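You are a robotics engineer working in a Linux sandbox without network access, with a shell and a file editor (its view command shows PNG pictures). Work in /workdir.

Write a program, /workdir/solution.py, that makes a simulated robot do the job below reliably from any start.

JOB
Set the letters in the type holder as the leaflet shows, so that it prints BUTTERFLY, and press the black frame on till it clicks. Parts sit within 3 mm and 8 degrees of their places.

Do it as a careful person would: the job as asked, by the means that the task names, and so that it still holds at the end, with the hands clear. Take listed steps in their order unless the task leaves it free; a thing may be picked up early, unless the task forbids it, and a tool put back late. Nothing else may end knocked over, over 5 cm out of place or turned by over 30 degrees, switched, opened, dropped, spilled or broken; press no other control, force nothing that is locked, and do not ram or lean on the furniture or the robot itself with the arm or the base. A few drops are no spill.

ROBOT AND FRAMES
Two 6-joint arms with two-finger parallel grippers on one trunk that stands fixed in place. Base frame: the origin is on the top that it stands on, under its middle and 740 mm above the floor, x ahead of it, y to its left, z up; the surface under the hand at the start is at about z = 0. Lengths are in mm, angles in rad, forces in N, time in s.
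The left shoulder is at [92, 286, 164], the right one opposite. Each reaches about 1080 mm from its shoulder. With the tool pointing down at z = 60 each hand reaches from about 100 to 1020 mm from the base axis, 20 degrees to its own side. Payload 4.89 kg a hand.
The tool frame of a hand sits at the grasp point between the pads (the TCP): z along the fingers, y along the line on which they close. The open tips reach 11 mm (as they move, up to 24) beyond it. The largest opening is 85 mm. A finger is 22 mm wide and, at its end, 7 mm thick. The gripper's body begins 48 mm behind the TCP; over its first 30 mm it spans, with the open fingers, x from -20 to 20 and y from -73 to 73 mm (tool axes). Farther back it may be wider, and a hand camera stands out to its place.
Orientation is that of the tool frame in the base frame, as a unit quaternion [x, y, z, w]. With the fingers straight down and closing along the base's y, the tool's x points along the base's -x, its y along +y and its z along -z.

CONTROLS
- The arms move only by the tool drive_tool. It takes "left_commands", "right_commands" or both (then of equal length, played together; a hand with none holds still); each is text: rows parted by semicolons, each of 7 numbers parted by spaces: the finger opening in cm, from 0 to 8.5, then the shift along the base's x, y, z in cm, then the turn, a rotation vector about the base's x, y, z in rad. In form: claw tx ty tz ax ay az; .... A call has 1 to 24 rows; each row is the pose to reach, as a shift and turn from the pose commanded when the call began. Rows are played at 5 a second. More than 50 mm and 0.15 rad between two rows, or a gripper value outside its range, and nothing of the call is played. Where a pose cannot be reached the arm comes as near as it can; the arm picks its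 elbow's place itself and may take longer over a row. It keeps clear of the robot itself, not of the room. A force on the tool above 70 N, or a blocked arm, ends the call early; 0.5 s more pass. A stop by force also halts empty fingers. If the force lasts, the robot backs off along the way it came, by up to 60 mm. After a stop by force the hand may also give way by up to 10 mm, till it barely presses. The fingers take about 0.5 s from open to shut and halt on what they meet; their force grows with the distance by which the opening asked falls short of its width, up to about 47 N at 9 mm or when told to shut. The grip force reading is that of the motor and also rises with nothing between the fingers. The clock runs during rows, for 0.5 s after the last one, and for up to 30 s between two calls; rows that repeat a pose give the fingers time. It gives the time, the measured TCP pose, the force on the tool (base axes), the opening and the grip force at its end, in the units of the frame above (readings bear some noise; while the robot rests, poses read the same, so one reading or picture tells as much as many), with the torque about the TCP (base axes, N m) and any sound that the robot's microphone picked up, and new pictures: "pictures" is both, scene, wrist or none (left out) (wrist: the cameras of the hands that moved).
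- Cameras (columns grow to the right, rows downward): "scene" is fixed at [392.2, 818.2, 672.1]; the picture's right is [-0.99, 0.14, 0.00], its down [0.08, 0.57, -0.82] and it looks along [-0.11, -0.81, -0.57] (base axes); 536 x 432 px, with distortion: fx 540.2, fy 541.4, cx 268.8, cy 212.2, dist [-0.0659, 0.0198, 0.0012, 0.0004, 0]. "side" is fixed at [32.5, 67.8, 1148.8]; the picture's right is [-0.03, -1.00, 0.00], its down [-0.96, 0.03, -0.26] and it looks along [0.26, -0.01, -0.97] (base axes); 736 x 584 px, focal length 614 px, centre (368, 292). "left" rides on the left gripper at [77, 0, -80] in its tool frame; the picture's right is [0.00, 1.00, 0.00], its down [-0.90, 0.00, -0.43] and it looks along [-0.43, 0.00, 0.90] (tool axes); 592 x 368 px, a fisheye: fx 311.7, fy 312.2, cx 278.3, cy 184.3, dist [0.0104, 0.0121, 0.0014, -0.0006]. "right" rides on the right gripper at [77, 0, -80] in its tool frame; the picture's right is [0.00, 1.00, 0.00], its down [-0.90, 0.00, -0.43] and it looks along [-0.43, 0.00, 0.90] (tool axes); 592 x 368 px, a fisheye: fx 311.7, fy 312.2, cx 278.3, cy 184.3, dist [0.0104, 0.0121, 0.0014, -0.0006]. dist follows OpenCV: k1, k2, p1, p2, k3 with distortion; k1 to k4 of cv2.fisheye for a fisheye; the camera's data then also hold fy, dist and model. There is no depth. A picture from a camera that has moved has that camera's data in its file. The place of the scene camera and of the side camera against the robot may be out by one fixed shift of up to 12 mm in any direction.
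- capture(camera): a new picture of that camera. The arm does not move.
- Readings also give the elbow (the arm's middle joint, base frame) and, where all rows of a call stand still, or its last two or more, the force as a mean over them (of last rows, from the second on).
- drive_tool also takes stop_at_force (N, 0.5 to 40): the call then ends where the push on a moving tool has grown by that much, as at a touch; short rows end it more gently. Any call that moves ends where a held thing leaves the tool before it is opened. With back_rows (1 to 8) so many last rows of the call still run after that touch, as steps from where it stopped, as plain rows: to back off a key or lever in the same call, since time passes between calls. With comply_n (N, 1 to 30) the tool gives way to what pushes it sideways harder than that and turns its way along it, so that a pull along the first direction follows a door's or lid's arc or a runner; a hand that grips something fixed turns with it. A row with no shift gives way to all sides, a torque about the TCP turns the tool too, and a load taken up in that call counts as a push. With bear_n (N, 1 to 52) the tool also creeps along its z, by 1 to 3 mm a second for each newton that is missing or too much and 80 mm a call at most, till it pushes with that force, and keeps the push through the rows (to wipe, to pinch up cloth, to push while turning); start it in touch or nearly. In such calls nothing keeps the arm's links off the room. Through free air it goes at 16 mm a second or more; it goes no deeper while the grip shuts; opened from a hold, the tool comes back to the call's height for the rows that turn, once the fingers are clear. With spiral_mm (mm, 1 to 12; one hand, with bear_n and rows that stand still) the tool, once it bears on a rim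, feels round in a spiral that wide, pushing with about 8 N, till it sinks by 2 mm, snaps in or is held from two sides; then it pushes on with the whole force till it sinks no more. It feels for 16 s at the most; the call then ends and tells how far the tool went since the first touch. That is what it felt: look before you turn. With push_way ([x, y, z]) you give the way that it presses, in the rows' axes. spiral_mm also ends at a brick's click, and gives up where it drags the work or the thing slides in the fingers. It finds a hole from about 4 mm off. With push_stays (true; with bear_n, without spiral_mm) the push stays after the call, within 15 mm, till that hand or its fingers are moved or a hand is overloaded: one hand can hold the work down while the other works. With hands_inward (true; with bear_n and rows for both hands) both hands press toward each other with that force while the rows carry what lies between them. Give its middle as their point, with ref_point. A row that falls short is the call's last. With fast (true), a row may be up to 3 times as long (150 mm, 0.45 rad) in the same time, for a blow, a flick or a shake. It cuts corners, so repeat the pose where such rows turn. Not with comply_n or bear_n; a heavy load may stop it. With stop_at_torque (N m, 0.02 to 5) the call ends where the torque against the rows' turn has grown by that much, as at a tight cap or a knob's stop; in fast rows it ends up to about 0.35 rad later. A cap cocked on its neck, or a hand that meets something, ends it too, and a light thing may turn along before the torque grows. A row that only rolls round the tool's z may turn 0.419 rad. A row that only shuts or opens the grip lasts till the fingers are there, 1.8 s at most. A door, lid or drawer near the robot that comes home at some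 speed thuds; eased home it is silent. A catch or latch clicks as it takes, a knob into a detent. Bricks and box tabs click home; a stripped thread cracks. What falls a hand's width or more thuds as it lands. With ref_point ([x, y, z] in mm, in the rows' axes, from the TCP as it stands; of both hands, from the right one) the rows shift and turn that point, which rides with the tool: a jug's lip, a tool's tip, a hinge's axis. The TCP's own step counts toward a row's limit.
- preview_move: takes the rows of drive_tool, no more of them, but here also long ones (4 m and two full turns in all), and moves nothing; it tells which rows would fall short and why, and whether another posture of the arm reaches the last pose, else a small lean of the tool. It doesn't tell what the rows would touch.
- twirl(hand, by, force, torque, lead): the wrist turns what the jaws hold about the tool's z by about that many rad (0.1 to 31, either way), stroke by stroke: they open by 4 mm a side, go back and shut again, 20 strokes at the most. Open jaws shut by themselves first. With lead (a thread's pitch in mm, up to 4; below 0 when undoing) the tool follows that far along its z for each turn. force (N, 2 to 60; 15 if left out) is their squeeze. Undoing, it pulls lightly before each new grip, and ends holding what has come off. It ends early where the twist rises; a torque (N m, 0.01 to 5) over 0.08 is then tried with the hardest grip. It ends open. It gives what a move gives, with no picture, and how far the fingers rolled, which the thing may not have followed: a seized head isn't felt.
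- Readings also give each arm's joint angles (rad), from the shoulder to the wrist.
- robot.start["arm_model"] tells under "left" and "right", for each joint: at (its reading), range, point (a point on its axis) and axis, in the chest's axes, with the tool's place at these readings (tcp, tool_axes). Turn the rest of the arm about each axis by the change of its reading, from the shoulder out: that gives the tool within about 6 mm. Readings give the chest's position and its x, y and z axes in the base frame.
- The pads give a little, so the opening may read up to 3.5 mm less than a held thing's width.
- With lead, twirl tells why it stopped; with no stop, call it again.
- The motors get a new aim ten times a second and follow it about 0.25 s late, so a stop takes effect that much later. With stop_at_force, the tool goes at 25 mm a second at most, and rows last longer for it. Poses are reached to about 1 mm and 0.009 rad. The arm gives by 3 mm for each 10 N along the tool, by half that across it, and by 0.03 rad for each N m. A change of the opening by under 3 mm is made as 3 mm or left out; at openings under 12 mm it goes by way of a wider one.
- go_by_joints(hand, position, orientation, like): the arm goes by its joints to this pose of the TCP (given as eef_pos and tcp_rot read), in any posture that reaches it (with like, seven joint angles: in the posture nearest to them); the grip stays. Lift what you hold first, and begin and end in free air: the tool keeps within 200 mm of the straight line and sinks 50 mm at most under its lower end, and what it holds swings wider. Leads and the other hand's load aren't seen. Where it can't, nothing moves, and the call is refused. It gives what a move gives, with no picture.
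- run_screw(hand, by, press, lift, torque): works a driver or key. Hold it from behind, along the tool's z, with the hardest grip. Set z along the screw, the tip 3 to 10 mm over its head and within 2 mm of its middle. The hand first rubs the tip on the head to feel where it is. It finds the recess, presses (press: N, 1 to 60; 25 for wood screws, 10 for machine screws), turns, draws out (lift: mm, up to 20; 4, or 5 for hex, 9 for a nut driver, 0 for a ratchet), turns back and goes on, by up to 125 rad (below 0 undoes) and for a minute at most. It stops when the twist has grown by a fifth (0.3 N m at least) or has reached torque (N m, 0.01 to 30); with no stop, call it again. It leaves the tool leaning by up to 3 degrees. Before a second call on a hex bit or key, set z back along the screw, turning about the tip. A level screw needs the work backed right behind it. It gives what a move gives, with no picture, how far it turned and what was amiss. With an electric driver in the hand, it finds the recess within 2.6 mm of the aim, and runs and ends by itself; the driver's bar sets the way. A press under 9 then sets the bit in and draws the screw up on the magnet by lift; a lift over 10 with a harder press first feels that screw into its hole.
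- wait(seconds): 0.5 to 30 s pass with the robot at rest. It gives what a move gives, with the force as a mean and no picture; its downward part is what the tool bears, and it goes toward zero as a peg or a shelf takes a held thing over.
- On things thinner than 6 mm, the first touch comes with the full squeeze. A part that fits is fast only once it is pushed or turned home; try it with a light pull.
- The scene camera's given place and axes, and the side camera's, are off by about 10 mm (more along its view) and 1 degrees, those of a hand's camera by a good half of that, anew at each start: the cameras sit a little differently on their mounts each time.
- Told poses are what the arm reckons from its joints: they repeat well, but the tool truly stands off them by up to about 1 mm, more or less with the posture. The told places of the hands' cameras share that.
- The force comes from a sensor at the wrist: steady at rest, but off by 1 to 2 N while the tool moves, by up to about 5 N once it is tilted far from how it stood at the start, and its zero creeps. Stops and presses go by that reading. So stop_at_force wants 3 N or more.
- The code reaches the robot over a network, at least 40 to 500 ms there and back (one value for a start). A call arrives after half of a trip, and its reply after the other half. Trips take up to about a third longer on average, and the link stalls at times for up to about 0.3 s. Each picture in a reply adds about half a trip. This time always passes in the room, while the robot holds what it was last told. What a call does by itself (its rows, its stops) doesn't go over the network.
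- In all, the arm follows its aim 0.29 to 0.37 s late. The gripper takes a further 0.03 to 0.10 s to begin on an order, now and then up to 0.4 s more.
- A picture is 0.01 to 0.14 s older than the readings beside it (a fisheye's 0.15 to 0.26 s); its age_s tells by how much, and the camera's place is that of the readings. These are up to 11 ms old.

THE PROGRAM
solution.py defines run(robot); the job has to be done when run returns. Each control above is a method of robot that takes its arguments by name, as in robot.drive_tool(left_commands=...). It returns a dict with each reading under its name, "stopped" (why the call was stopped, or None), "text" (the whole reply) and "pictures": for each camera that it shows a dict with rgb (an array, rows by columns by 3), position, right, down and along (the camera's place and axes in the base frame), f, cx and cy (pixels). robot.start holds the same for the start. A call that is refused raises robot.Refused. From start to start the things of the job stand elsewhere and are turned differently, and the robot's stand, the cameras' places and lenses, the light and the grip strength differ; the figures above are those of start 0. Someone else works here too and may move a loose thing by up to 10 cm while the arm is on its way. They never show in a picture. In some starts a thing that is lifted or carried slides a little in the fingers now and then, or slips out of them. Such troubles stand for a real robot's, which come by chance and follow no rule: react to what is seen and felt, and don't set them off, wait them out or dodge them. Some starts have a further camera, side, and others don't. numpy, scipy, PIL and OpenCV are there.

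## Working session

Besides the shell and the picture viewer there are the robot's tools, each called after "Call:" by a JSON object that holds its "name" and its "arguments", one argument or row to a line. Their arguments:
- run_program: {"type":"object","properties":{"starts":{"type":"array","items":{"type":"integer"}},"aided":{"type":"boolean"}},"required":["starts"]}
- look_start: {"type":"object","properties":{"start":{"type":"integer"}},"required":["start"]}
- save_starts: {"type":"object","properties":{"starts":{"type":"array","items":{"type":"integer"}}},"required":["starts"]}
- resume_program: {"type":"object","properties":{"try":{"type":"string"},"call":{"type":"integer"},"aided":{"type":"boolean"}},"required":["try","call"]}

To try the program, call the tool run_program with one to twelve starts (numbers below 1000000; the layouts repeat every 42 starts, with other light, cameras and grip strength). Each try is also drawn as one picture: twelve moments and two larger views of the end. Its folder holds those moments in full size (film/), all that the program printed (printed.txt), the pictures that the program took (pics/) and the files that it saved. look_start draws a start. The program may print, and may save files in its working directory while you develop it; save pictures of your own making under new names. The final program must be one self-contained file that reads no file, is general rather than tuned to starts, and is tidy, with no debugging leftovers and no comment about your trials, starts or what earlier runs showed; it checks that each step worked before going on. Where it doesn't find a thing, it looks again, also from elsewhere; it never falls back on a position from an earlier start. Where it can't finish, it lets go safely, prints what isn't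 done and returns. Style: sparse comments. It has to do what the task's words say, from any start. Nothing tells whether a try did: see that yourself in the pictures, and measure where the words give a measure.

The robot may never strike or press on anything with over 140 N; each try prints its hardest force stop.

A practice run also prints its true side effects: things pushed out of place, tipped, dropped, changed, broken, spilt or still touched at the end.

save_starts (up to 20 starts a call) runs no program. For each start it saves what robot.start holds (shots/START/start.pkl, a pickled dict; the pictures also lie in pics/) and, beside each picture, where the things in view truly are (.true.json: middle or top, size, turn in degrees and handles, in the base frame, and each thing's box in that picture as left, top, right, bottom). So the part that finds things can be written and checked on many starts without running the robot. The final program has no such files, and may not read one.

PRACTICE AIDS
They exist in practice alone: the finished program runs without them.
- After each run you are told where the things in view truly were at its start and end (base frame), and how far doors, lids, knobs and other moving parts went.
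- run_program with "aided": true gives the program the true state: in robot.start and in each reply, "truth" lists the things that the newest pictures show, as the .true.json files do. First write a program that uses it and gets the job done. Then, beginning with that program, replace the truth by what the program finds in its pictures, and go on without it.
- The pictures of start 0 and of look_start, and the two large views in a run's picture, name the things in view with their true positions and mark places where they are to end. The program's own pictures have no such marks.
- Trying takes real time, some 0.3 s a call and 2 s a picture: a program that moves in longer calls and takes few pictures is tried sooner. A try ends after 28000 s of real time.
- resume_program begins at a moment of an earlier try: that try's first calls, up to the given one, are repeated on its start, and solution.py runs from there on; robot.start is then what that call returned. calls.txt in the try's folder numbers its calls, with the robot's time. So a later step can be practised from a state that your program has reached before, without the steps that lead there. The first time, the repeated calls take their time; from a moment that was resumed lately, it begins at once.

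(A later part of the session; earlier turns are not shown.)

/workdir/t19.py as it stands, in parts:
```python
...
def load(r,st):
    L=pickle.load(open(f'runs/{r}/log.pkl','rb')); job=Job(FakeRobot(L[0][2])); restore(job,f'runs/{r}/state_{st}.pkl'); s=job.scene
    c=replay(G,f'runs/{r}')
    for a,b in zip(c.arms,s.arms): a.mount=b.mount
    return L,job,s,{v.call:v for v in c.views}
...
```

Call:
{"name": "run_program", "arguments": {
  "starts": [123,125,201,212,233,244]
}}

```text
start 123: the program ran to its end; ended at 544 s after 202 calls; force stops 0; side effects: none; picture: runs/039_start123/film.png
truly, at the start (base frame, mm): letter b stamp middle [341.0, 155.0, 23.0], turned -8.0 degrees; letter u stamp middle [223.0, -357.0, 23.0], turned 137.0 degrees; letter t stamp middle [290.0, 34.0, 23.0], turned -107.0 degrees; letter t stamp middle [543.0, -361.0, 15.0], turned -148.0 degrees; letter e stamp middle [340.0, 113.0, 23.0], turned 129.0 degrees; letter r stamp middle [280.0, 124.0, 23.0], turned 77.0 degrees; letter f stamp middle [243.0, -274.0, 23.0], turned -60.0 degrees; letter l stamp middle [238.0, 247.0, 23.0], turned -67.0 degrees; letter y stamp middle [415.0, 14.0, 7.0], turned 46.0 degrees; clamp frame middle [427.0, -370.0, 21.0], turned -92.0 degrees; stamp leaflet middle [611.0, -46.0, 133.0], turned -91.0 degrees; letter v stamp middle [334.0, -307.0, 23.0], turned -87.0 degrees; letter a stamp middle [343.0, 219.0, 23.0], turned -83.0 degrees; type board middle [347.0, -367.0, 9.0], turned -92.0 degrees; type holder middle [317.0, -97.0, 16.0], turned -90.0 degrees; floral fabric middle [387.0, 430.0, 24.0], its own corners [[320.0, 520.0, 5.0], [261.0, 424.0, 0.0], [400.0, 341.0, 26.0], [510.0, 343.0, 1.0]],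 23% lying open
truly, at the end (base frame, mm): letter b stamp middle [316.0, -165.0, 37.0], turned -90.0 degrees; letter u stamp middle [316.0, -148.0, 37.0], turned -89.0 degrees; letter t stamp middle [316.0, -131.0, 37.0], turned -90.0 degrees; letter t stamp middle [316.0, -114.0, 37.0], turned -90.0 degrees; letter e stamp middle [316.0, -97.0, 37.0], turned -90.0 degrees; letter r stamp middle [316.0, -79.0, 37.0], turned -90.0 degrees; letter f stamp middle [316.0, -62.0, 37.0], turned -90.0 degrees; letter l stamp middle [316.0, -45.0, 37.0], turned -90.0 degrees; letter y stamp middle [317.0, -28.0, 37.0], turned -90.0 degrees; clamp frame middle [316.0, -97.0, 36.0], turned -90.0 degrees; type holder middle [316.0, -97.0, 16.0], turned -90.0 degrees; letter p stamp middle [360.0, 80.0, 23.0], turned -76.0 degrees; letter v stamp middle [334.0, -307.0, 23.0], turned -87.0 degrees; stamp leaflet middle [611.0, -46.0, 133.0], turned -91.0 degrees; letter board middle [352.0, 149.0, 4.0], turned -83.0 degrees; type board middle [347.0, -367.0, 9.0], turned -92.0 degrees
BUTTERFLY is set, and the frame has clicked on.

start 125: the program ran to its end; ended at 654 s after 226 calls; force stops 0; side effects: none; picture: runs/039_start125/film.png
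truly, at the start (base frame, mm): letter b stamp middle [335.0, 270.0, 23.0], turned 118.0 degrees; letter u stamp middle [217.0, -382.0, 23.0], turned -9.0 degrees; letter t stamp middle [149.0, 57.0, 15.0], turned 86.0 degrees; letter t stamp middle [358.0, -407.0, 23.0], turned 80.0 degrees; letter e stamp middle [395.0, 181.0, 23.0], turned 95.0 degrees; letter r stamp middle [291.0, 237.0, 23.0], turned -171.0 degrees; letter f stamp middle [268.0, -256.0, 23.0], turned 134.0 degrees; letter l stamp middle [233.0, 165.0, 23.0], turned -164.0 degrees; letter y stamp middle [468.0, 172.0, 23.0], turned -71.0 degrees; clamp frame middle [418.0, -364.0, 21.0], turned -94.0 degrees; stamp leaflet middle [618.0, -45.0, 133.0], turned -93.0 degrees; floral fabric middle [386.0, 430.0, 24.0], its own corners [[320.0, 520.0, 5.0], [261.0, 424.0, 0.0], [400.0, 341.0, 26.0], [510.0, 343.0, 1.0]], 23% lying open; type holder middle [317.0, -97.0, 16.0], turned -90.0 degrees; letter a stamp middle [357.0, 228.0, 23.0], turned -90.0 degrees; letter v stamp middle [328.0, -297.0, 23.0], turned -89.0 degrees; letter p stamp middle [357.0, 88.0, 23.0], turned -83.0 degrees
truly, at the end (base frame, mm): letter b stamp middle [317.0, -165.0, 37.0], turned -91.0 degrees; letter u stamp middle [317.0, -149.0, 37.0], turned -90.0 degrees; letter t stamp middle [317.0, -131.0, 37.0], turned -90.0 degrees; letter t stamp middle [317.0, -114.0, 37.0], turned -90.0 degrees; letter e stamp middle [317.0, -97.0, 37.0], turned -90.0 degrees; letter r stamp middle [317.0, -79.0, 37.0], turned -90.0 degrees; letter f stamp middle [317.0, -62.0, 37.0], turned -90.0 degrees; letter l stamp middle [317.0, -45.0, 37.0], turned -90.0 degrees; letter y stamp middle [317.0, -28.0, 37.0], turned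 -90.0 degrees; clamp frame middle [317.0, -97.0, 36.0], turned -90.0 degrees; letter p stamp middle [357.0, 88.0, 23.0], turned -83.0 degrees; letter board middle [357.0, 158.0, 4.0], turned -90.0 degrees; type holder middle [317.0, -97.0, 16.0], turned -90.0 degrees; letter a stamp middle [357.0, 228.0, 23.0], turned -90.0 degrees; stamp leaflet middle [618.0, -45.0, 133.0], turned -93.0 degrees; letter v stamp middle [328.0, -297.0, 23.0], turned -89.0 degrees
BUTTERFLY is set, and the frame has clicked on.

start 201: the program ran to its end; ended at 547 s after 210 calls; force stops 0; side effects: none; picture: runs/039_start201/film.png
truly, at the start (base frame, mm): letter b stamp middle [347.0, 305.0, 23.0], turned -10.0 degrees; letter u stamp middle [138.0, -304.0, 15.0], turned -41.0 degrees; letter t stamp middle [179.0, 222.0, 11.0], turned 84.0 degrees; letter t stamp middle [368.0, -143.0, 23.0], turned 99.0 degrees; letter e stamp middle [471.0, 181.0, 23.0], turned -106.0 degrees; letter r stamp middle [287.0, 386.0, 23.0], turned -107.0 degrees; letter f stamp middle [71.0, -154.0, 15.0], turned -77.0 degrees; letter l stamp middle [242.0, 321.0, 23.0], turned 102.0 degrees; letter y stamp middle [343.0, 170.0, 23.0], turned 154.0 degrees; clamp frame middle [451.0, -258.0, 21.0], turned -96.0 degrees; stamp leaflet middle [632.0, 16.0, 133.0], turned -91.0 degrees; floral fabric middle [387.0, 530.0, 24.0], its own corners [[320.0, 620.0, 5.0], [261.0, 524.0, 0.0], [400.0, 441.0, 26.0], [510.0, 443.0, 1.0]], 23% lying open; letter a stamp middle [358.0, 349.0, 23.0], turned -95.0 degrees; type holder middle [317.0, 3.0, 16.0], turned -90.0 degrees; letter v stamp middle [363.0, -187.0, 23.0], turned -91.0 degrees; letter board middle [351.0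, 280.0, 4.0], turned -95.0 degrees
truly, at the end (base frame, mm): letter b stamp middle [317.0, -68.0, 37.0], turned -90.0 degrees; letter u stamp middle [316.0, -50.0, 37.0], turned -90.0 degrees; letter t stamp middle [316.0, -16.0, 37.0], turned -90.0 degrees; letter t stamp middle [316.0, -33.0, 37.0], turned -90.0 degrees; letter e stamp middle [317.0, 2.0, 37.0], turned -90.0 degrees; letter r stamp middle [317.0, 19.0, 37.0], turned -90.0 degrees; letter f stamp middle [317.0, 36.0, 37.0], turned -90.0 degrees; letter l stamp middle [317.0, 53.0, 37.0], turned -90.0 degrees; letter y stamp middle [317.0, 70.0, 37.0], turned -90.0 degrees; clamp frame middle [317.0, 1.0, 36.0], turned -90.0 degrees; letter p stamp middle [345.0, 210.0, 23.0], turned -88.0 degrees; letter board middle [351.0, 280.0, 4.0], turned -95.0 degrees; type holder middle [317.0, 1.0, 16.0], turned -90.0 degrees; letter a stamp middle [358.0, 349.0, 23.0], turned -95.0 degrees; stamp leaflet middle [632.0, 16.0, 133.0], turned -91.0 degrees; letter v stamp middle [363.0, -187.0, 23.0], turned -91.0 degrees
BUTTERFLY is set, and the frame has clicked on.

start 212: the program ran to its end; ended at 549 s after 224 calls; force stops 0; side effects: none; picture: runs/039_start212/film.png
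truly, at the start (base frame, mm): letter b stamp middle [410.0, 291.0, 23.0], turned 19.0 degrees; letter u stamp middle [82.0, -280.0, 15.0], turned 48.0 degrees; letter t stamp middle [227.0, 409.0, 7.0], turned 134.0 degrees; letter t stamp middle [398.0, -236.0, 23.0], turned 49.0 degrees; letter e stamp middle [359.0, 385.0, 23.0], turned -173.0 degrees; letter r stamp middle [160.0, 170.0, 15.0], turned -32.0 degrees; letter f stamp middle [214.0, -126.0, 15.0], turned -26.0 degrees; letter l stamp middle [254.0, 124.0, 15.0], turned 68.0 degrees; letter y stamp middle [469.0, 253.0, 23.0], turned 107.0 degrees; clamp frame middle [458.0, -258.0, 21.0], turned -88.0 degrees; floral fabric middle [387.0, 530.0, 24.0], its own corners [[320.0, 620.0, 5.0], [261.0, 524.0, 0.0], [400.0, 441.0, 26.0], [510.0, 443.0, 1.0]], 23% lying open; type holder middle [317.0, 3.0, 16.0], turned -90.0 degrees; letter a stamp middle [352.0, 337.0, 23.0], turned -87.0 degrees; letter p stamp middle [360.0, 198.0, 23.0], turned -80.0 degrees; stamp leaflet middle [624.0, 6.0, 133.0], turned -90.0 degrees; letter board middle [356.0, 268.0, 4.0], turned -87.0 degrees
truly, at the end (base frame, mm): letter b stamp middle [316.0, -68.0, 37.0], turned -90.0 degrees; letter u stamp middle [316.0, -51.0, 37.0], turned -90.0 degrees; letter t stamp middle [316.0, -17.0, 37.0], turned -90.0 degrees; letter t stamp middle [316.0, -34.0, 37.0], turned -90.0 degrees; letter e stamp middle [316.0, 1.0, 37.0], turned -90.0 degrees; letter r stamp middle [316.0, 18.0, 37.0], turned -90.0 degrees; letter f stamp middle [316.0, 35.0, 37.0], turned -90.0 degrees; letter l stamp middle [316.0, 53.0, 37.0], turned -90.0 degrees; letter y stamp middle [316.0, 70.0, 37.0], turned -90.0 degrees; clamp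 frame middle [316.0, 1.0, 36.0], turned -90.0 degrees; type holder middle [316.0, 1.0, 16.0], turned -90.0 degrees; letter p stamp middle [360.0, 198.0, 23.0], turned -80.0 degrees; letter v stamp middle [362.0, -201.0, 23.0], turned -83.0 degrees; stamp leaflet middle [624.0, 6.0, 133.0], turned -90.0 degrees; type board middle [378.0, -261.0, 9.0], turned -88.0 degrees; letter board middle [356.0, 268.0, 4.0], turned -87.0 degrees
BUTTERFLY is set, and the frame has clicked on.

start 233: the program ran to its end; ended at 658 s after 266 calls; force stops 0; side effects: none; picture: runs/039_start233/film.png
truly, at the start (base frame, mm): letter b stamp middle [317.0, 328.0, 23.0], turned -114.0 degrees; letter u stamp middle [123.0, -272.0, 7.0], turned -116.0 degrees; letter t stamp middle [158.0, 253.0, 23.0], turned -141.0 degrees; letter t stamp middle [250.0, -348.0, 23.0], turned -117.0 degrees; letter e stamp middle [284.0, 112.0, 7.0], turned -1.0 degrees; letter r stamp middle [112.0, 138.0, 15.0], turned -177.0 degrees; letter f stamp middle [140.0, -217.0, 23.0], turned 3.0 degrees; letter l stamp middle [61.0, 229.0, 15.0], turned 26.0 degrees; letter y stamp middle [395.0, 225.0, 23.0], turned 27.0 degrees; clamp frame middle [350.0, -269.0, 21.0], turned -88.0 degrees; stamp leaflet middle [532.0, 3.0, 133.0], turned -90.0 degrees; floral fabric middle [287.0, 530.0, 24.0], its own corners [[220.0, 620.0, 5.0], [161.0, 524.0, 0.0], [300.0, 441.0, 26.0], [410.0, 443.0, 1.0]], 23% lying open; letter a stamp middle [271.0, 326.0, 23.0], turned -88.0 degrees; letter board middle [274.0, 256.0, 4.0], turned -88.0 degrees; letter p stamp middle [277.0, 186.0, 23.0], turned -81.0 degrees; type holder middle [217.0, 3.0, 16.0], turned -90.0 degrees
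truly, at the end (base frame, mm): letter b stamp middle [218.0, -65.0, 37.0], turned -90.0 degrees; letter u stamp middle [218.0, -48.0, 37.0], turned -90.0 degrees; letter t stamp middle [218.0, -31.0, 37.0], turned -90.0 degrees; letter t stamp middle [218.0, -14.0, 37.0], turned -90.0 degrees; letter e stamp middle [218.0, 3.0, 37.0], turned -89.0 degrees; letter r stamp middle [219.0, 20.0, 37.0], turned -90.0 degrees; letter f stamp middle [219.0, 37.0, 37.0], turned -90.0 degrees; letter l stamp middle [219.0, 55.0, 37.0], turned -91.0 degrees; letter y stamp middle [218.0, 72.0, 37.0], turned -90.0 degrees; clamp frame middle [218.0, 3.0, 36.0], turned -90.0 degrees; type holder middle [218.0, 3.0, 16.0], turned -90.0 degrees; letter p stamp middle [277.0, 186.0, 23.0], turned -81.0 degrees; letter v stamp middle [253.0, -212.0, 23.0], turned -83.0 degrees; stamp leaflet middle [532.0, 3.0, 133.0], turned -90.0 degrees; letter board middle [274.0, 256.0, 4.0], turned -88.0 degrees; type board middle [270.0, -271.0, 9.0], turned -88.0 degrees
BUTTERFLY is set, and the frame has clicked on.

start 244: the program ran to its end; ended at 606 s after 230 calls; force stops 0; side effects: none; picture: runs/039_start244/film.png
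truly, at the start (base frame, mm): letter b stamp middle [248.0, 208.0, 23.0], turned -137.0 degrees; letter u stamp middle [171.0, -390.0, 23.0], turned -68.0 degrees; letter t stamp middle [219.0, 160.0, 23.0], turned 169.0 degrees; letter t stamp middle [440.0, -301.0, 18.0], turned 50.0 degrees; letter e stamp middle [344.0, 233.0, 23.0], turned -111.0 degrees; letter r stamp middle [224.0, 299.0, 23.0], turned -166.0 degrees; letter f stamp middle [180.0, -235.0, 23.0], turned 112.0 degrees; letter l stamp middle [166.0, 149.0, 15.0], turned 115.0 degrees; letter y stamp middle [390.0, 306.0, 23.0], turned 49.0 degrees; clamp frame middle [367.0, -319.0, 21.0], turned -103.0 degrees; stamp leaflet middle [571.0, -106.0, 133.0], turned -92.0 degrees; floral fabric middle [337.0, 480.0, 24.0], its own corners [[270.0, 570.0, 5.0], [211.0, 474.0, 0.0], [350.0, 391.0, 26.0], [460.0, 393.0, 1.0]], 23% lying open; letter a stamp middle [291.0, 296.0, 23.0], turned -81.0 degrees; journal leaflet middle [539.0, 889.0, 93.0], turned -90.0 degrees; type holder middle [267.0, -47.0, 16.0], turned -90.0 degrees
truly, at the end (base frame, mm): letter b stamp middle [268.0, -115.0, 37.0], turned -90.0 degrees; letter u stamp middle [268.0, -99.0, 37.0], turned -90.0 degrees; letter t stamp middle [268.0, -81.0, 37.0], turned -91.0 degrees; letter t stamp middle [267.0, -64.0, 37.0], turned -90.0 degrees; letter e stamp middle [267.0, -47.0, 37.0], turned -90.0 degrees; letter r stamp middle [268.0, -29.0, 37.0], turned -90.0 degrees; letter f stamp middle [267.0, -12.0, 37.0], turned -90.0 degrees; letter l stamp middle [268.0, 5.0, 37.0], turned -90.0 degrees; letter y stamp middle [268.0, 22.0, 37.0], turned -90.0 degrees; clamp frame middle [268.0, -47.0, 36.0], turned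 -90.0 degrees; type holder middle [268.0, -47.0, 16.0], turned -90.0 degrees; letter v stamp middle [288.0, -239.0, 23.0], turned -98.0 degrees; letter p stamp middle [312.0, 158.0, 23.0], turned -74.0 degrees; stamp leaflet middle [571.0, -106.0, 133.0], turned -92.0 degrees; type board middle [289.0, -300.0, 9.0], turned -103.0 degrees; letter board middle [301.0, 227.0, 4.0], turned -81.0 degrees
BUTTERFLY is set, and the frame has clicked on.
```

```bash
cd /workdir && md5sum solution.py && ls runs | tail -8 && for d in runs/039_*; do echo "$d: $(cat $d/printed.txt | tail -2 | cut -c1-200)"; done; ls runs/039_start233; head -20 runs/039_start233/calls.txt | cut -c1-200
```

```text
41a1b3964af420908457a2046435192b  solution.py
037_start220
038_start146
039_start123
039_start125
039_start201
039_start212
039_start233
039_start244
runs/039_start123: BUTTERFLY is set, and the frame has clicked on.
runs/039_start125: BUTTERFLY is set, and the frame has clicked on.
runs/039_start201: BUTTERFLY is set, and the frame has clicked on.
runs/039_start212: BUTTERFLY is set, and the frame has clicked on.
runs/039_start233: BUTTERFLY is set, and the frame has clicked on.
runs/039_start244: BUTTERFLY is set, and the frame has clicked on.
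calls.txt
film
film.png
pics
printed.txt
solution.py
1 1.1 s drive_tool
2 2.2 s drive_tool
3 5.2 s drive_tool
4 7.3 s drive_tool
5 15.2 s drive_tool
6 18.9 s drive_tool
7 23.9 s drive_tool
8 25.8 s drive_tool
9 31.1 s drive_tool
10 34.0 s drive_tool
11 36.1 s drive_tool
12 38.1 s drive_tool
13 40.2 s drive_tool
14 40.4 s preview_move
15 42.3 s drive_tool
16 42.6 s preview_move
17 44.4 s drive_tool
18 47.3 s drive_tool
19 51.4 s drive_tool
20 55.3 s drive_tool
```

View /workdir/runs/039_start233/film.png

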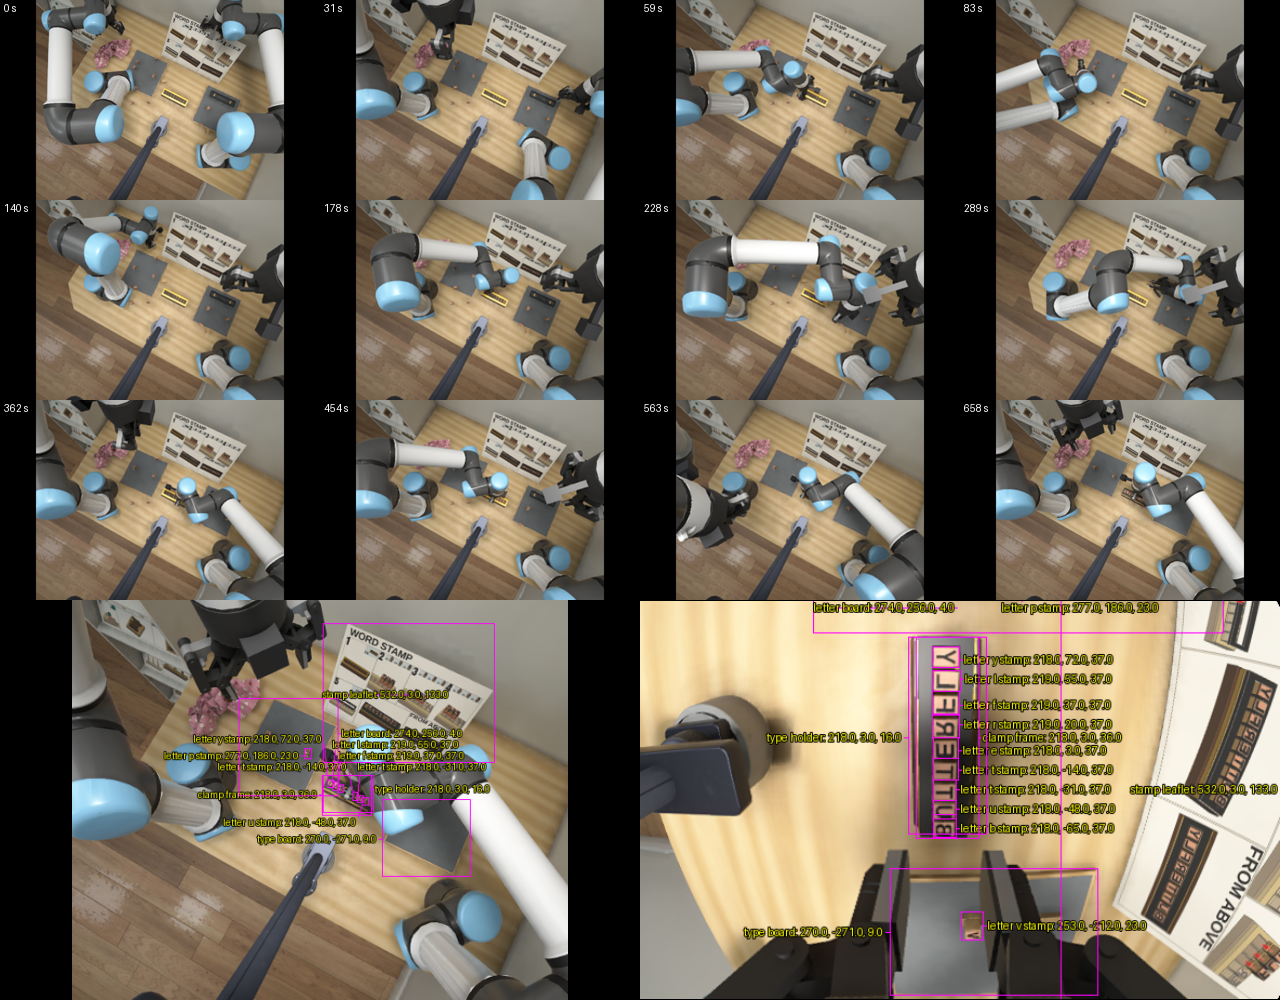

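Call:
{"name": "run_program", "arguments": {
  "starts": [250,263,271,299,352,366]
}}

```text
start 250: the program ran to its end; ended at 748 s after 246 calls; force stops 0; side effects: none; picture: runs/040_start250/film.png
truly, at the start (base frame, mm): letter b stamp middle [463.0, 221.0, 7.0], turned -152.0 degrees; letter u stamp middle [37.0, -309.0, 15.0], turned -101.0 degrees; letter t stamp middle [238.0, 158.0, 23.0], turned 138.0 degrees; letter t stamp middle [283.0, -356.0, 23.0], turned -125.0 degrees; letter e stamp middle [402.0, 102.0, 23.0], turned 85.0 degrees; letter r stamp middle [183.0, 213.0, 23.0], turned 139.0 degrees; letter f stamp middle [117.0, -213.0, 15.0], turned -119.0 degrees; letter l stamp middle [148.0, 92.0, 7.0], turned 43.0 degrees; letter y stamp middle [378.0, 236.0, 23.0], turned -180.0 degrees; clamp frame middle [398.0, -314.0, 21.0], turned -88.0 degrees; stamp leaflet middle [570.0, -28.0, 133.0], turned -89.0 degrees; floral fabric middle [336.0, 480.0, 24.0], its own corners [[270.0, 570.0, 5.0], [211.0, 474.0, 0.0], [350.0, 391.0, 26.0], [460.0, 393.0, 1.0]], 23% lying open; type holder middle [267.0, -47.0, 16.0], turned -90.0 degrees; letter v stamp middle [300.0, -257.0, 23.0], turned -83.0 degrees; letter p stamp middle [307.0, 138.0, 23.0], turned -83.0 degrees; letter a stamp middle [307.0, 278.0, 23.0], turned -90.0 degrees
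truly, at the end (base frame, mm): letter b stamp middle [266.0, -116.0, 37.0], turned -89.0 degrees; letter u stamp middle [266.0, -99.0, 37.0], turned -89.0 degrees; letter t stamp middle [266.0, -82.0, 37.0], turned -90.0 degrees; letter t stamp middle [266.0, -64.0, 37.0], turned -89.0 degrees; letter e stamp middle [266.0, -47.0, 37.0], turned -90.0 degrees; letter r stamp middle [266.0, -30.0, 37.0], turned -90.0 degrees; letter f stamp middle [266.0, -12.0, 37.0], turned -90.0 degrees; letter l stamp middle [266.0, 4.0, 37.0], turned -90.0 degrees; letter y stamp middle [266.0, 22.0, 37.0], turned -90.0 degrees; clamp frame middle [266.0, -47.0, 36.0], turned -90.0 degrees; type holder middle [266.0, -47.0, 16.0], turned -90.0 degrees; letter p stamp middle [307.0, 138.0, 23.0], turned -83.0 degrees; letter v stamp middle [300.0, -257.0, 23.0], turned -83.0 degrees; stamp leaflet middle [570.0, -28.0, 133.0], turned -89.0 degrees; letter board middle [307.0, 208.0, 4.0], turned -90.0 degrees; type board middle [318.0, -317.0, 9.0], turned -88.0 degrees
BUTTERFLY is set, and the frame has clicked on.

start 263: the program ran to its end; ended at 532 s after 206 calls; force stops 0; side effects: none; picture: runs/040_start263/film.png
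truly, at the start (base frame, mm): letter b stamp middle [359.0, 241.0, 23.0], turned 8.0 degrees; letter u stamp middle [143.0, -344.0, 15.0], turned 49.0 degrees; letter t stamp middle [204.0, 201.0, 23.0], turned 15.0 degrees; letter t stamp middle [325.0, -183.0, 23.0], turned -102.0 degrees; letter e stamp middle [386.0, 176.0, 23.0], turned 18.0 degrees; letter r stamp middle [200.0, 353.0, 7.0], turned 105.0 degrees; letter f stamp middle [241.0, -190.0, 23.0], turned -23.0 degrees; letter l stamp middle [228.0, 281.0, 23.0], turned -81.0 degrees; letter y stamp middle [456.0, 263.0, 19.0], turned -99.0 degrees; clamp frame middle [387.0, -302.0, 21.0], turned -90.0 degrees; stamp leaflet middle [574.0, -46.0, 133.0], turned -88.0 degrees; floral fabric middle [336.0, 480.0, 24.0], its own corners [[270.0, 570.0, 5.0], [211.0, 474.0, 0.0], [350.0, 391.0, 26.0], [460.0, 393.0, 1.0]], 23% lying open; letter a stamp middle [308.0, 288.0, 23.0], turned -85.0 degrees; type holder middle [267.0, -47.0, 16.0], turned -90.0 degrees; letter board middle [314.0, 219.0, 4.0], turned -85.0 degrees; letter v stamp middle [292.0, -242.0, 23.0], turned -85.0 degrees
truly, at the end (base frame, mm): letter b stamp middle [266.0, -116.0, 37.0], turned -90.0 degrees; letter u stamp middle [266.0, -98.0, 37.0], turned -90.0 degrees; letter t stamp middle [266.0, -81.0, 37.0], turned -90.0 degrees; letter t stamp middle [266.0, -64.0, 37.0], turned -90.0 degrees; letter e stamp middle [267.0, -47.0, 37.0], turned -89.0 degrees; letter r stamp middle [266.0, -29.0, 37.0], turned -90.0 degrees; letter f stamp middle [267.0, -12.0, 37.0], turned -90.0 degrees; letter l stamp middle [267.0, 5.0, 37.0], turned -91.0 degrees; letter y stamp middle [267.0, 22.0, 37.0], turned -91.0 degrees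; clamp frame middle [267.0, -47.0, 36.0], turned -91.0 degrees; type holder middle [267.0, -47.0, 16.0], turned -90.0 degrees; letter v stamp middle [292.0, -242.0, 23.0], turned -85.0 degrees; letter p stamp middle [320.0, 149.0, 23.0], turned -78.0 degrees; stamp leaflet middle [574.0, -46.0, 133.0], turned -88.0 degrees; type board middle [307.0, -302.0, 9.0], turned -90.0 degrees; letter board middle [314.0, 219.0, 4.0], turned -85.0 degrees
BUTTERFLY is set, and the frame has clicked on.

start 271: the program ran to its end; ended at 881 s after 303 calls; force stops 0; side effects: none; picture: runs/040_start271/film.png
truly, at the start (base frame, mm): letter b stamp middle [422.0, 111.0, 23.0], turned 31.0 degrees; letter u stamp middle [212.0, -337.0, 18.0], turned -63.0 degrees; letter t stamp middle [204.0, 106.0, 15.0], turned -30.0 degrees; letter t stamp middle [333.0, -443.0, 23.0], turned 82.0 degrees; letter e stamp middle [511.0, 303.0, 7.0], turned 98.0 degrees; letter r stamp middle [254.0, 166.0, 23.0], turned 21.0 degrees; letter f stamp middle [209.0, -299.0, 7.0], turned 168.0 degrees; letter l stamp middle [284.0, 233.0, 23.0], turned -85.0 degrees; letter y stamp middle [514.0, 78.0, 7.0], turned -127.0 degrees; clamp frame middle [439.0, -377.0, 21.0], turned -90.0 degrees; stamp leaflet middle [627.0, -97.0, 133.0], turned -90.0 degrees; type holder middle [317.0, -97.0, 16.0], turned -90.0 degrees; floral fabric middle [387.0, 430.0, 24.0], its own corners [[320.0, 520.0, 5.0], [261.0, 424.0, 0.0], [400.0, 341.0, 26.0], [510.0, 343.0, 1.0]], 23% lying open; letter v stamp middle [344.0, -317.0, 23.0], turned -85.0 degrees; letter a stamp middle [364.0, 235.0, 23.0], turned -89.0 degrees; letter p stamp middle [367.0, 95.0, 23.0],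 turned -82.0 degrees
truly, at the end (base frame, mm): letter b stamp middle [318.0, -166.0, 37.0], turned -90.0 degrees; letter u stamp middle [318.0, -148.0, 37.0], turned -90.0 degrees; letter t stamp middle [318.0, -131.0, 37.0], turned -90.0 degrees; letter t stamp middle [318.0, -113.0, 37.0], turned -90.0 degrees; letter e stamp middle [318.0, -96.0, 37.0], turned -90.0 degrees; letter r stamp middle [318.0, -80.0, 37.0], turned -89.0 degrees; letter f stamp middle [317.0, -62.0, 37.0], turned -90.0 degrees; letter l stamp middle [318.0, -45.0, 37.0], turned -90.0 degrees; letter y stamp middle [317.0, -28.0, 37.0], turned -91.0 degrees; clamp frame middle [318.0, -96.0, 36.0], turned -90.0 degrees; letter p stamp middle [367.0, 95.0, 23.0], turned -82.0 degrees; letter board middle [366.0, 165.0, 4.0], turned -89.0 degrees; type holder middle [318.0, -96.0, 16.0], turned -90.0 degrees; letter a stamp middle [364.0, 235.0, 23.0], turned -89.0 degrees; stamp leaflet middle [629.0, -98.0, 133.0], turned -90.0 degrees; letter v stamp middle [344.0, -317.0, 23.0], turned -85.0 degrees
BUTTERFLY is set, and the frame has clicked on.

start 299: the program ran to its end; ended at 556 s after 186 calls; force stops 0; side effects: none; picture: runs/040_start299/film.png
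truly, at the start (base frame, mm): letter b stamp middle [470.0, 390.0, 23.0], turned -151.0 degrees; letter u stamp middle [286.0, -239.0, 23.0], turned 52.0 degrees; letter t stamp middle [211.0, 220.0, 7.0], turned -121.0 degrees; letter t stamp middle [362.0, -371.0, 23.0], turned -8.0 degrees; letter e stamp middle [412.0, 182.0, 23.0], turned -149.0 degrees; letter r stamp middle [108.0, 155.0, 15.0], turned -55.0 degrees; letter f stamp middle [194.0, -219.0, 15.0], turned 63.0 degrees; letter l stamp middle [237.0, 130.0, 15.0], turned 43.0 degrees; letter y stamp middle [451.0, 129.0, 15.0], turned 49.0 degrees; clamp frame middle [453.0, -281.0, 21.0], turned -94.0 degrees; stamp leaflet middle [627.0, 3.0, 133.0], turned -90.0 degrees; type holder middle [317.0, 3.0, 16.0], turned -90.0 degrees; floral fabric middle [387.0, 530.0, 24.0], its own corners [[320.0, 620.0, 5.0], [261.0, 524.0, 0.0], [400.0, 441.0, 26.0], [510.0, 443.0, 1.0]], 23% lying open; letter a stamp middle [351.0, 345.0, 23.0], turned -84.0 degrees; letter v stamp middle [363.0, -214.0, 23.0], turned -89.0 degrees; letter p stamp middle [367.0, 205.0, 23.0], turned -77.0 degrees
truly, at the end (base frame, mm): letter b stamp middle [317.0, -66.0, 37.0], turned -90.0 degrees; letter u stamp middle [318.0, -49.0, 37.0], turned -90.0 degrees; letter t stamp middle [317.0, -14.0, 37.0], turned -91.0 degrees; letter t stamp middle [317.0, -32.0, 37.0], turned -90.0 degrees; letter e stamp middle [317.0, 3.0, 37.0], turned -90.0 degrees; letter r stamp middle [317.0, 20.0, 37.0], turned -89.0 degrees; letter f stamp middle [318.0, 37.0, 37.0], turned -90.0 degrees; letter l stamp middle [317.0, 55.0, 37.0], turned -90.0 degrees; letter y stamp middle [317.0, 72.0, 37.0], turned -90.0 degrees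; clamp frame middle [317.0, 3.0, 36.0], turned -90.0 degrees; type holder middle [317.0, 3.0, 16.0], turned -90.0 degrees; letter p stamp middle [367.0, 205.0, 23.0], turned -77.0 degrees; letter v stamp middle [363.0, -214.0, 23.0], turned -89.0 degrees; stamp leaflet middle [627.0, 3.0, 133.0], turned -90.0 degrees; letter board middle [359.0, 275.0, 4.0], turned -84.0 degrees; type board middle [373.0, -275.0, 9.0], turned -94.0 degrees
BUTTERFLY is set, and the frame has clicked on.

start 352: the program ran to its end; ended at 605 s after 192 calls; force stops 0; side effects: none; picture: runs/040_start352/film.png
truly, at the start (base frame, mm): letter b stamp middle [394.0, 78.0, 23.0], turned -173.0 degrees; letter u stamp middle [276.0, -362.0, 23.0], turned -158.0 degrees; letter t stamp middle [189.0, 27.0, 15.0], turned -4.0 degrees; letter t stamp middle [398.0, -453.0, 23.0], turned -6.0 degrees; letter e stamp middle [462.0, 111.0, 23.0], turned 100.0 degrees; letter r stamp middle [290.0, 214.0, 23.0], turned -72.0 degrees; letter f stamp middle [282.0, -292.0, 23.0], turned -98.0 degrees; letter l stamp middle [244.0, 53.0, 23.0], turned 146.0 degrees; letter y stamp middle [436.0, 254.0, 23.0], turned 36.0 degrees; clamp frame middle [442.0, -363.0, 21.0], turned -84.0 degrees; stamp leaflet middle [627.0, -148.0, 133.0], turned -89.0 degrees; type holder middle [317.0, -97.0, 16.0], turned -90.0 degrees; letter v stamp middle [341.0, -314.0, 23.0], turned -79.0 degrees; type board middle [363.0, -372.0, 9.0], turned -84.0 degrees; letter a stamp middle [357.0, 228.0, 23.0], turned -90.0 degrees; letter p stamp middle [357.0, 88.0, 23.0], turned -83.0 degrees
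truly, at the end (base frame, mm): letter b stamp middle [317.0, -165.0, 37.0], turned -90.0 degrees; letter u stamp middle [317.0, -148.0, 37.0], turned -91.0 degrees; letter t stamp middle [317.0, -114.0, 37.0], turned -90.0 degrees; letter t stamp middle [317.0, -131.0, 37.0], turned -90.0 degrees; letter e stamp middle [317.0, -97.0, 37.0], turned -91.0 degrees; letter r stamp middle [318.0, -79.0, 37.0], turned -90.0 degrees; letter f stamp middle [318.0, -62.0, 37.0], turned -90.0 degrees; letter l stamp middle [318.0, -45.0, 37.0], turned -91.0 degrees; letter y stamp middle [318.0, -28.0, 37.0], turned -90.0 degrees; clamp frame middle [317.0, -97.0, 36.0], turned -91.0 degrees; letter p stamp middle [357.0, 88.0, 23.0], turned -83.0 degrees; letter board middle [357.0, 158.0, 4.0], turned -90.0 degrees; type holder middle [317.0, -97.0, 16.0], turned -90.0 degrees; letter a stamp middle [357.0, 228.0, 23.0], turned -90.0 degrees; stamp leaflet middle [627.0, -148.0, 133.0], turned -89.0 degrees; letter v stamp middle [341.0, -314.0, 23.0], turned -79.0 degrees
BUTTERFLY is set, and the frame has clicked on.

start 366: the program ran to its end; ended at 603 s after 197 calls; force stops 0; side effects: none; picture: runs/040_start366/film.png
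truly, at the start (base frame, mm): letter b stamp middle [454.0, 201.0, 23.0], turned 55.0 degrees; letter u stamp middle [287.0, -370.0, 23.0], turned -64.0 degrees; letter t stamp middle [256.0, 338.0, 23.0], turned -84.0 degrees; letter t stamp middle [362.0, -333.0, 23.0], turned 155.0 degrees; letter e stamp middle [428.0, 418.0, 7.0], turned 94.0 degrees; letter r stamp middle [224.0, 167.0, 23.0], turned -148.0 degrees; letter f stamp middle [170.0, -185.0, 15.0], turned -53.0 degrees; letter l stamp middle [262.0, 386.0, 23.0], turned 169.0 degrees; letter y stamp middle [411.0, 234.0, 23.0], turned 42.0 degrees; clamp frame middle [437.0, -252.0, 21.0], turned -90.0 degrees; floral fabric middle [387.0, 530.0, 23.0], its own corners [[320.0, 620.0, 5.0], [261.0, 524.0, 0.0], [407.0, 440.0, 25.0], [514.0, 449.0, 3.0]], 22% lying open; type holder middle [317.0, 3.0, 16.0], turned -90.0 degrees; letter p stamp middle [356.0, 196.0, 23.0], turned -92.0 degrees; stamp leaflet middle [632.0, 27.0, 133.0], turned -90.0 degrees; letter a stamp middle [376.0, 334.0, 23.0], turned -99.0 degrees; letter board middle [366.0, 265.0, 4.0], turned -99.0 degrees
truly, at the end (base frame, mm): letter b stamp middle [318.0, -65.0, 37.0], turned -90.0 degrees; letter u stamp middle [317.0, -48.0, 37.0], turned -90.0 degrees; letter t stamp middle [317.0, -31.0, 37.0], turned -90.0 degrees; letter t stamp middle [317.0, -14.0, 37.0], turned -90.0 degrees; letter e stamp middle [317.0, 4.0, 37.0], turned -90.0 degrees; letter r stamp middle [317.0, 20.0, 37.0], turned -90.0 degrees; letter f stamp middle [317.0, 38.0, 37.0], turned -89.0 degrees; letter l stamp middle [317.0, 55.0, 37.0], turned -90.0 degrees; letter y stamp middle [317.0, 72.0, 37.0], turned -90.0 degrees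; clamp frame middle [317.0, 3.0, 36.0], turned -90.0 degrees; type holder middle [317.0, 3.0, 16.0], turned -90.0 degrees; letter p stamp middle [356.0, 196.0, 23.0], turned -92.0 degrees; letter v stamp middle [342.0, -192.0, 23.0], turned -85.0 degrees; stamp leaflet middle [632.0, 27.0, 133.0], turned -90.0 degrees; type board middle [357.0, -252.0, 9.0], turned -90.0 degrees; letter board middle [366.0, 265.0, 4.0], turned -99.0 degrees
BUTTERFLY is set, and the frame has clicked on.
```

```bash
cd /workdir && md5sum solution.py runs/040_start271/solution.py runs/039_start123/solution.py && for d in runs/039_* runs/040_*; do echo "$d calls $(wc -l < $d/calls.txt) pics $(ls $d/pics/*.png | wc -l) $(awk '{$1=$2=$3=""; print}' $d/calls.txt | sort | uniq -c | tr -s ' ' | tr '\n' ';' | cut -c1-300)"; done; ls runs/040_start271/pics | head -12; ls runs/040_start271/film; cat runs/040_start271/pics/$(ls runs/040_start271/pics | grep json | sed -n 30p) | head -c 900
```

```text
41a1b3964af420908457a2046435192b  solution.py
41a1b3964af420908457a2046435192b  runs/040_start271/solution.py
41a1b3964af420908457a2046435192b  runs/039_start123/solution.py
runs/039_start123 calls 202 pics 76  191 drive_tool; 11 preview_move;
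runs/039_start125 calls 226 pics 79  215 drive_tool; 11 preview_move;
runs/039_start201 calls 210 pics 77  201 drive_tool; 9 preview_move;
runs/039_start212 calls 224 pics 77  209 drive_tool; 15 preview_move;
runs/039_start233 calls 266 pics 83  245 drive_tool; 21 preview_move;
runs/039_start244 calls 230 pics 74  222 drive_tool; 8 preview_move;
runs/040_start250 calls 246 pics 87  238 drive_tool; 8 preview_move;
runs/040_start263 calls 206 pics 76  194 drive_tool; 12 preview_move;
runs/040_start271 calls 303 pics 107  293 drive_tool; 10 preview_move;
runs/040_start299 calls 186 pics 73  179 drive_tool; 7 preview_move;
runs/040_start352 calls 192 pics 72  188 drive_tool; 4 preview_move;
runs/040_start366 calls 197 pics 73  192 drive_tool; 5 preview_move;
000_left.json
000_left.png
000_right.json
000_right.png
000_scene.json
000_scene.png
000_side.json
000_side.png
005_right.json
005_right.png
006_right.json
006_right.png
00_0s.png
01_34s.png
02_58s.png
03_131s.png
04_172s.png
05_217s.png
06_274s.png
07_344s.png
08_429s.png
09_592s.png
10_735s.png
11_881s.png
{"position": [366.8, -97.4, 226.0], "right": [-0.4845, 0.8655, 0.1276], "down": [0.8641, 0.4962, -0.0843], "along": [-0.1363, 0.0695, -0.9882], "f": 311.7, "cx": 278.3, "cy": 184.3, "fy": 312.2, "dist": [0.0104, 0.0121, 0.0014, -0.0006], "model": "fisheye", "age_s": 0.205}
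```

View /workdir/runs/040_start271/film.png

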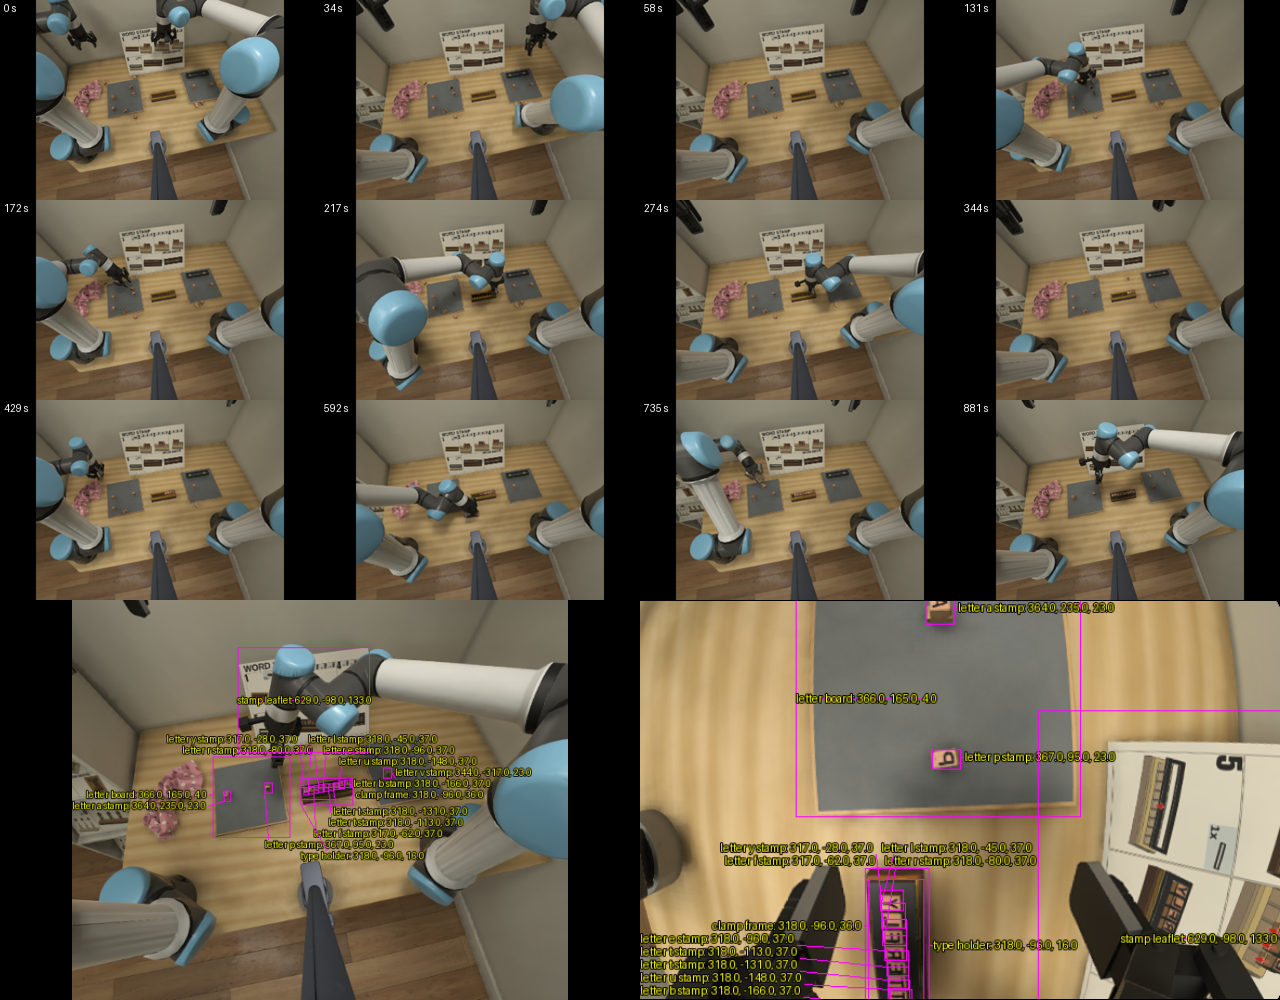

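```bash
cd /workdir && cat > sheet.py <<'EOF'
import sys, glob, json, cv2, numpy as np, os
d, lo, hi, out = sys.argv[1], int(sys.argv[2]), int(sys.argv[3]), sys.argv[4]
w = int(sys.argv[5]) if len(sys.argv) > 5 else 296
times = {int(l.split()[0]): l.split()[1] for l in open(d + '/calls.txt')}
fs = [f for f in sorted(glob.glob(d + '/pics/*.png')) if lo <= int(os.path.basename(f)[:3]) <= hi and ('left' in f or 'right' in f)]
tiles = []
for f in fs:
    im = cv2.resize(cv2.imread(f), (w, w * 368 // 592), interpolation=cv2.INTER_AREA)
    p = json.load(open(f[:-4] + '.json'))['position']
    cv2.putText(im, '%s %d,%d,%d' % (os.path.basename(f)[:5], *p), (3, 14), 0, 0.45, (0, 0, 0), 3)
    cv2.putText(im, '%s %d,%d,%d' % (os.path.basename(f)[:5], *p), (3, 14), 0, 0.45, (0, 255, 255), 1)
    tiles.append(im)
n = 1480 // w
tiles += [tiles[0] * 0] * (-len(tiles) % n)
cv2.imwrite(out, np.vstack([np.hstack(tiles[i:i + n]) for i in range(0, len(tiles), n)]))
print(len(fs))
EOF
ls runs/040_start271/pics | grep png | tr '\n' ' ' | sed 's/.png//g; s/_left/L/g; s/_right/R/g'; echo; python3 sheet.py runs/040_start271 75 200 v/s271.png
```

```text
000L 000R 000_scene 000_side 005R 006R 008R 011R 012R 014R 015R 017R 018R 021R 023R 025R 028L 029L 033L 034L 036L 037L 039L 040L 041L 043L 044L 045L 051L 055L 057L 058L 060L 067L 074L 079L 081L 086L 090R 095R 100R 105R 107R 112R 114R 119R 127L 132L 134L 138L 141R 146R 149R 153R 154R 157R 159R 161R 164L 166L 171L 176L 181L 187L 192L 194L 208L 210L 214L 216L 221L 222L 226L 232L 236L 243L 248L 250L 255L 257R 261R 263R 280R 282L 287L 292L 293L 294L 295L 300L 305L 309L 312L 316L 317L 320R 321R 322R 323R 324R 326R 327R 328R 329R 333R 335R 349R 
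31
```

View /workdir/v/s271.png

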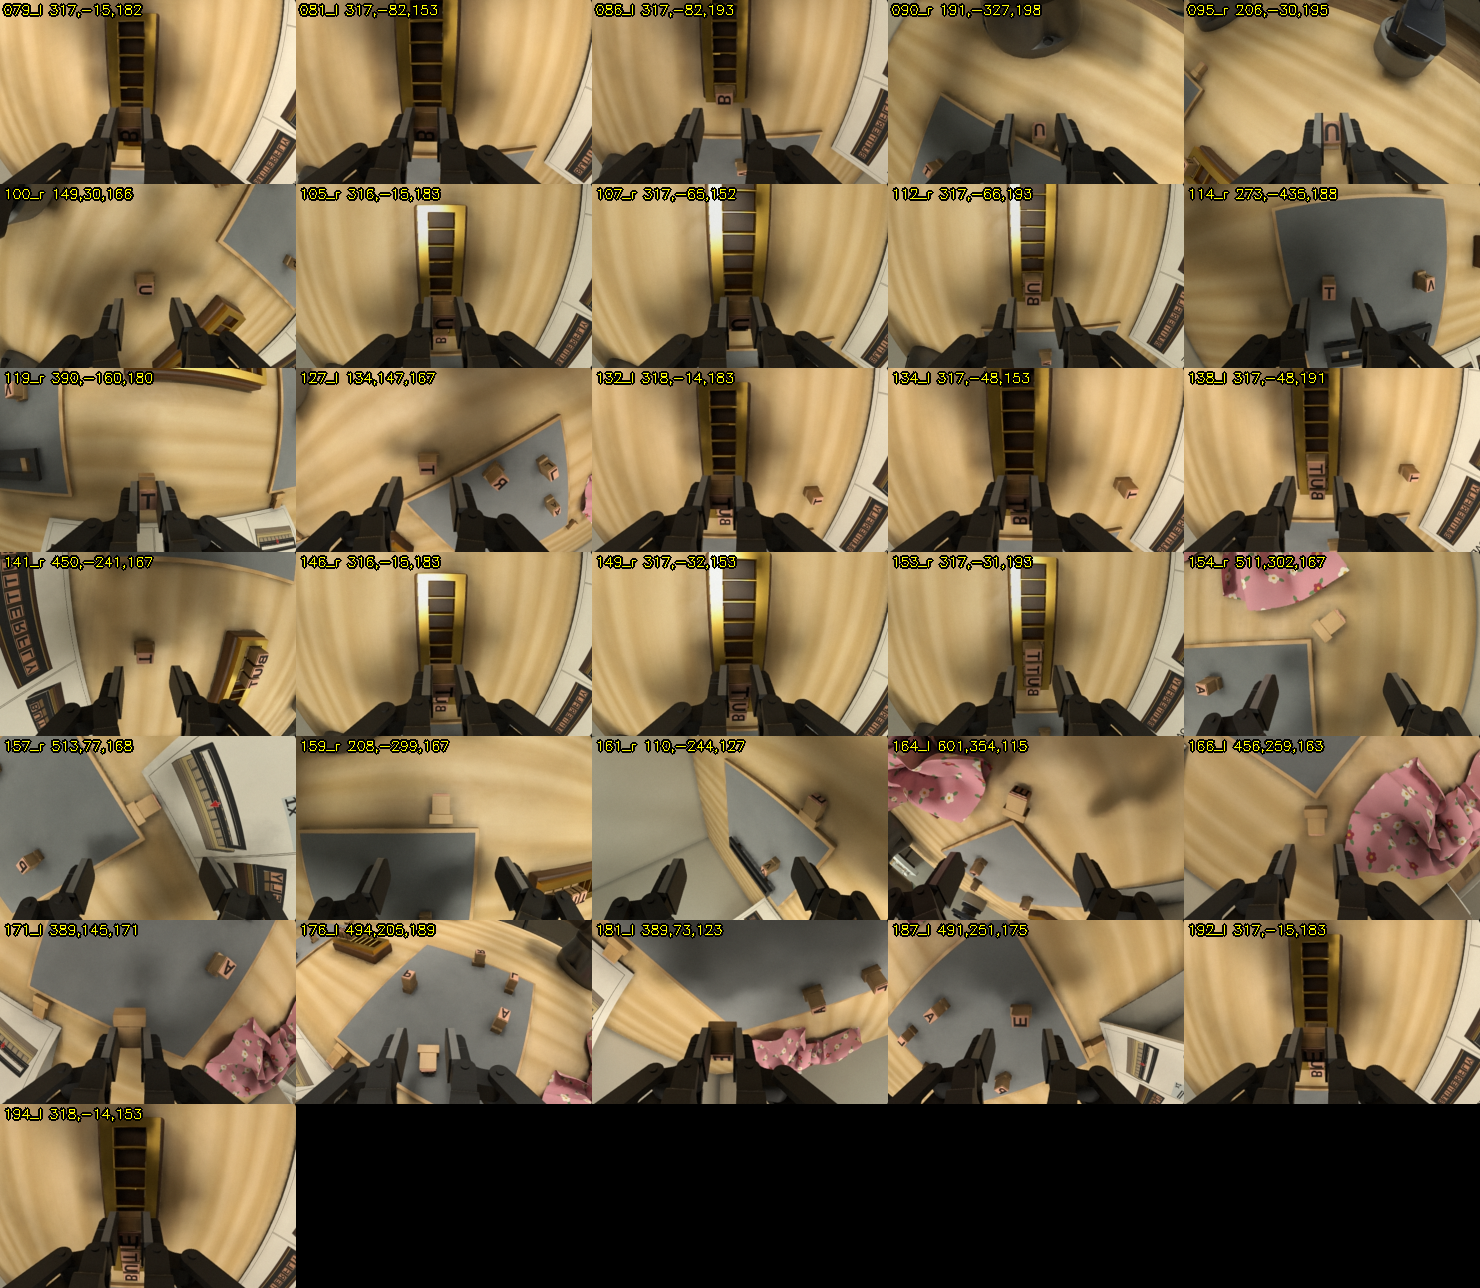

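```bash
cd /workdir && python3 sheet.py runs/040_start271 200 400 v/s271b.png
```

```text
41
```

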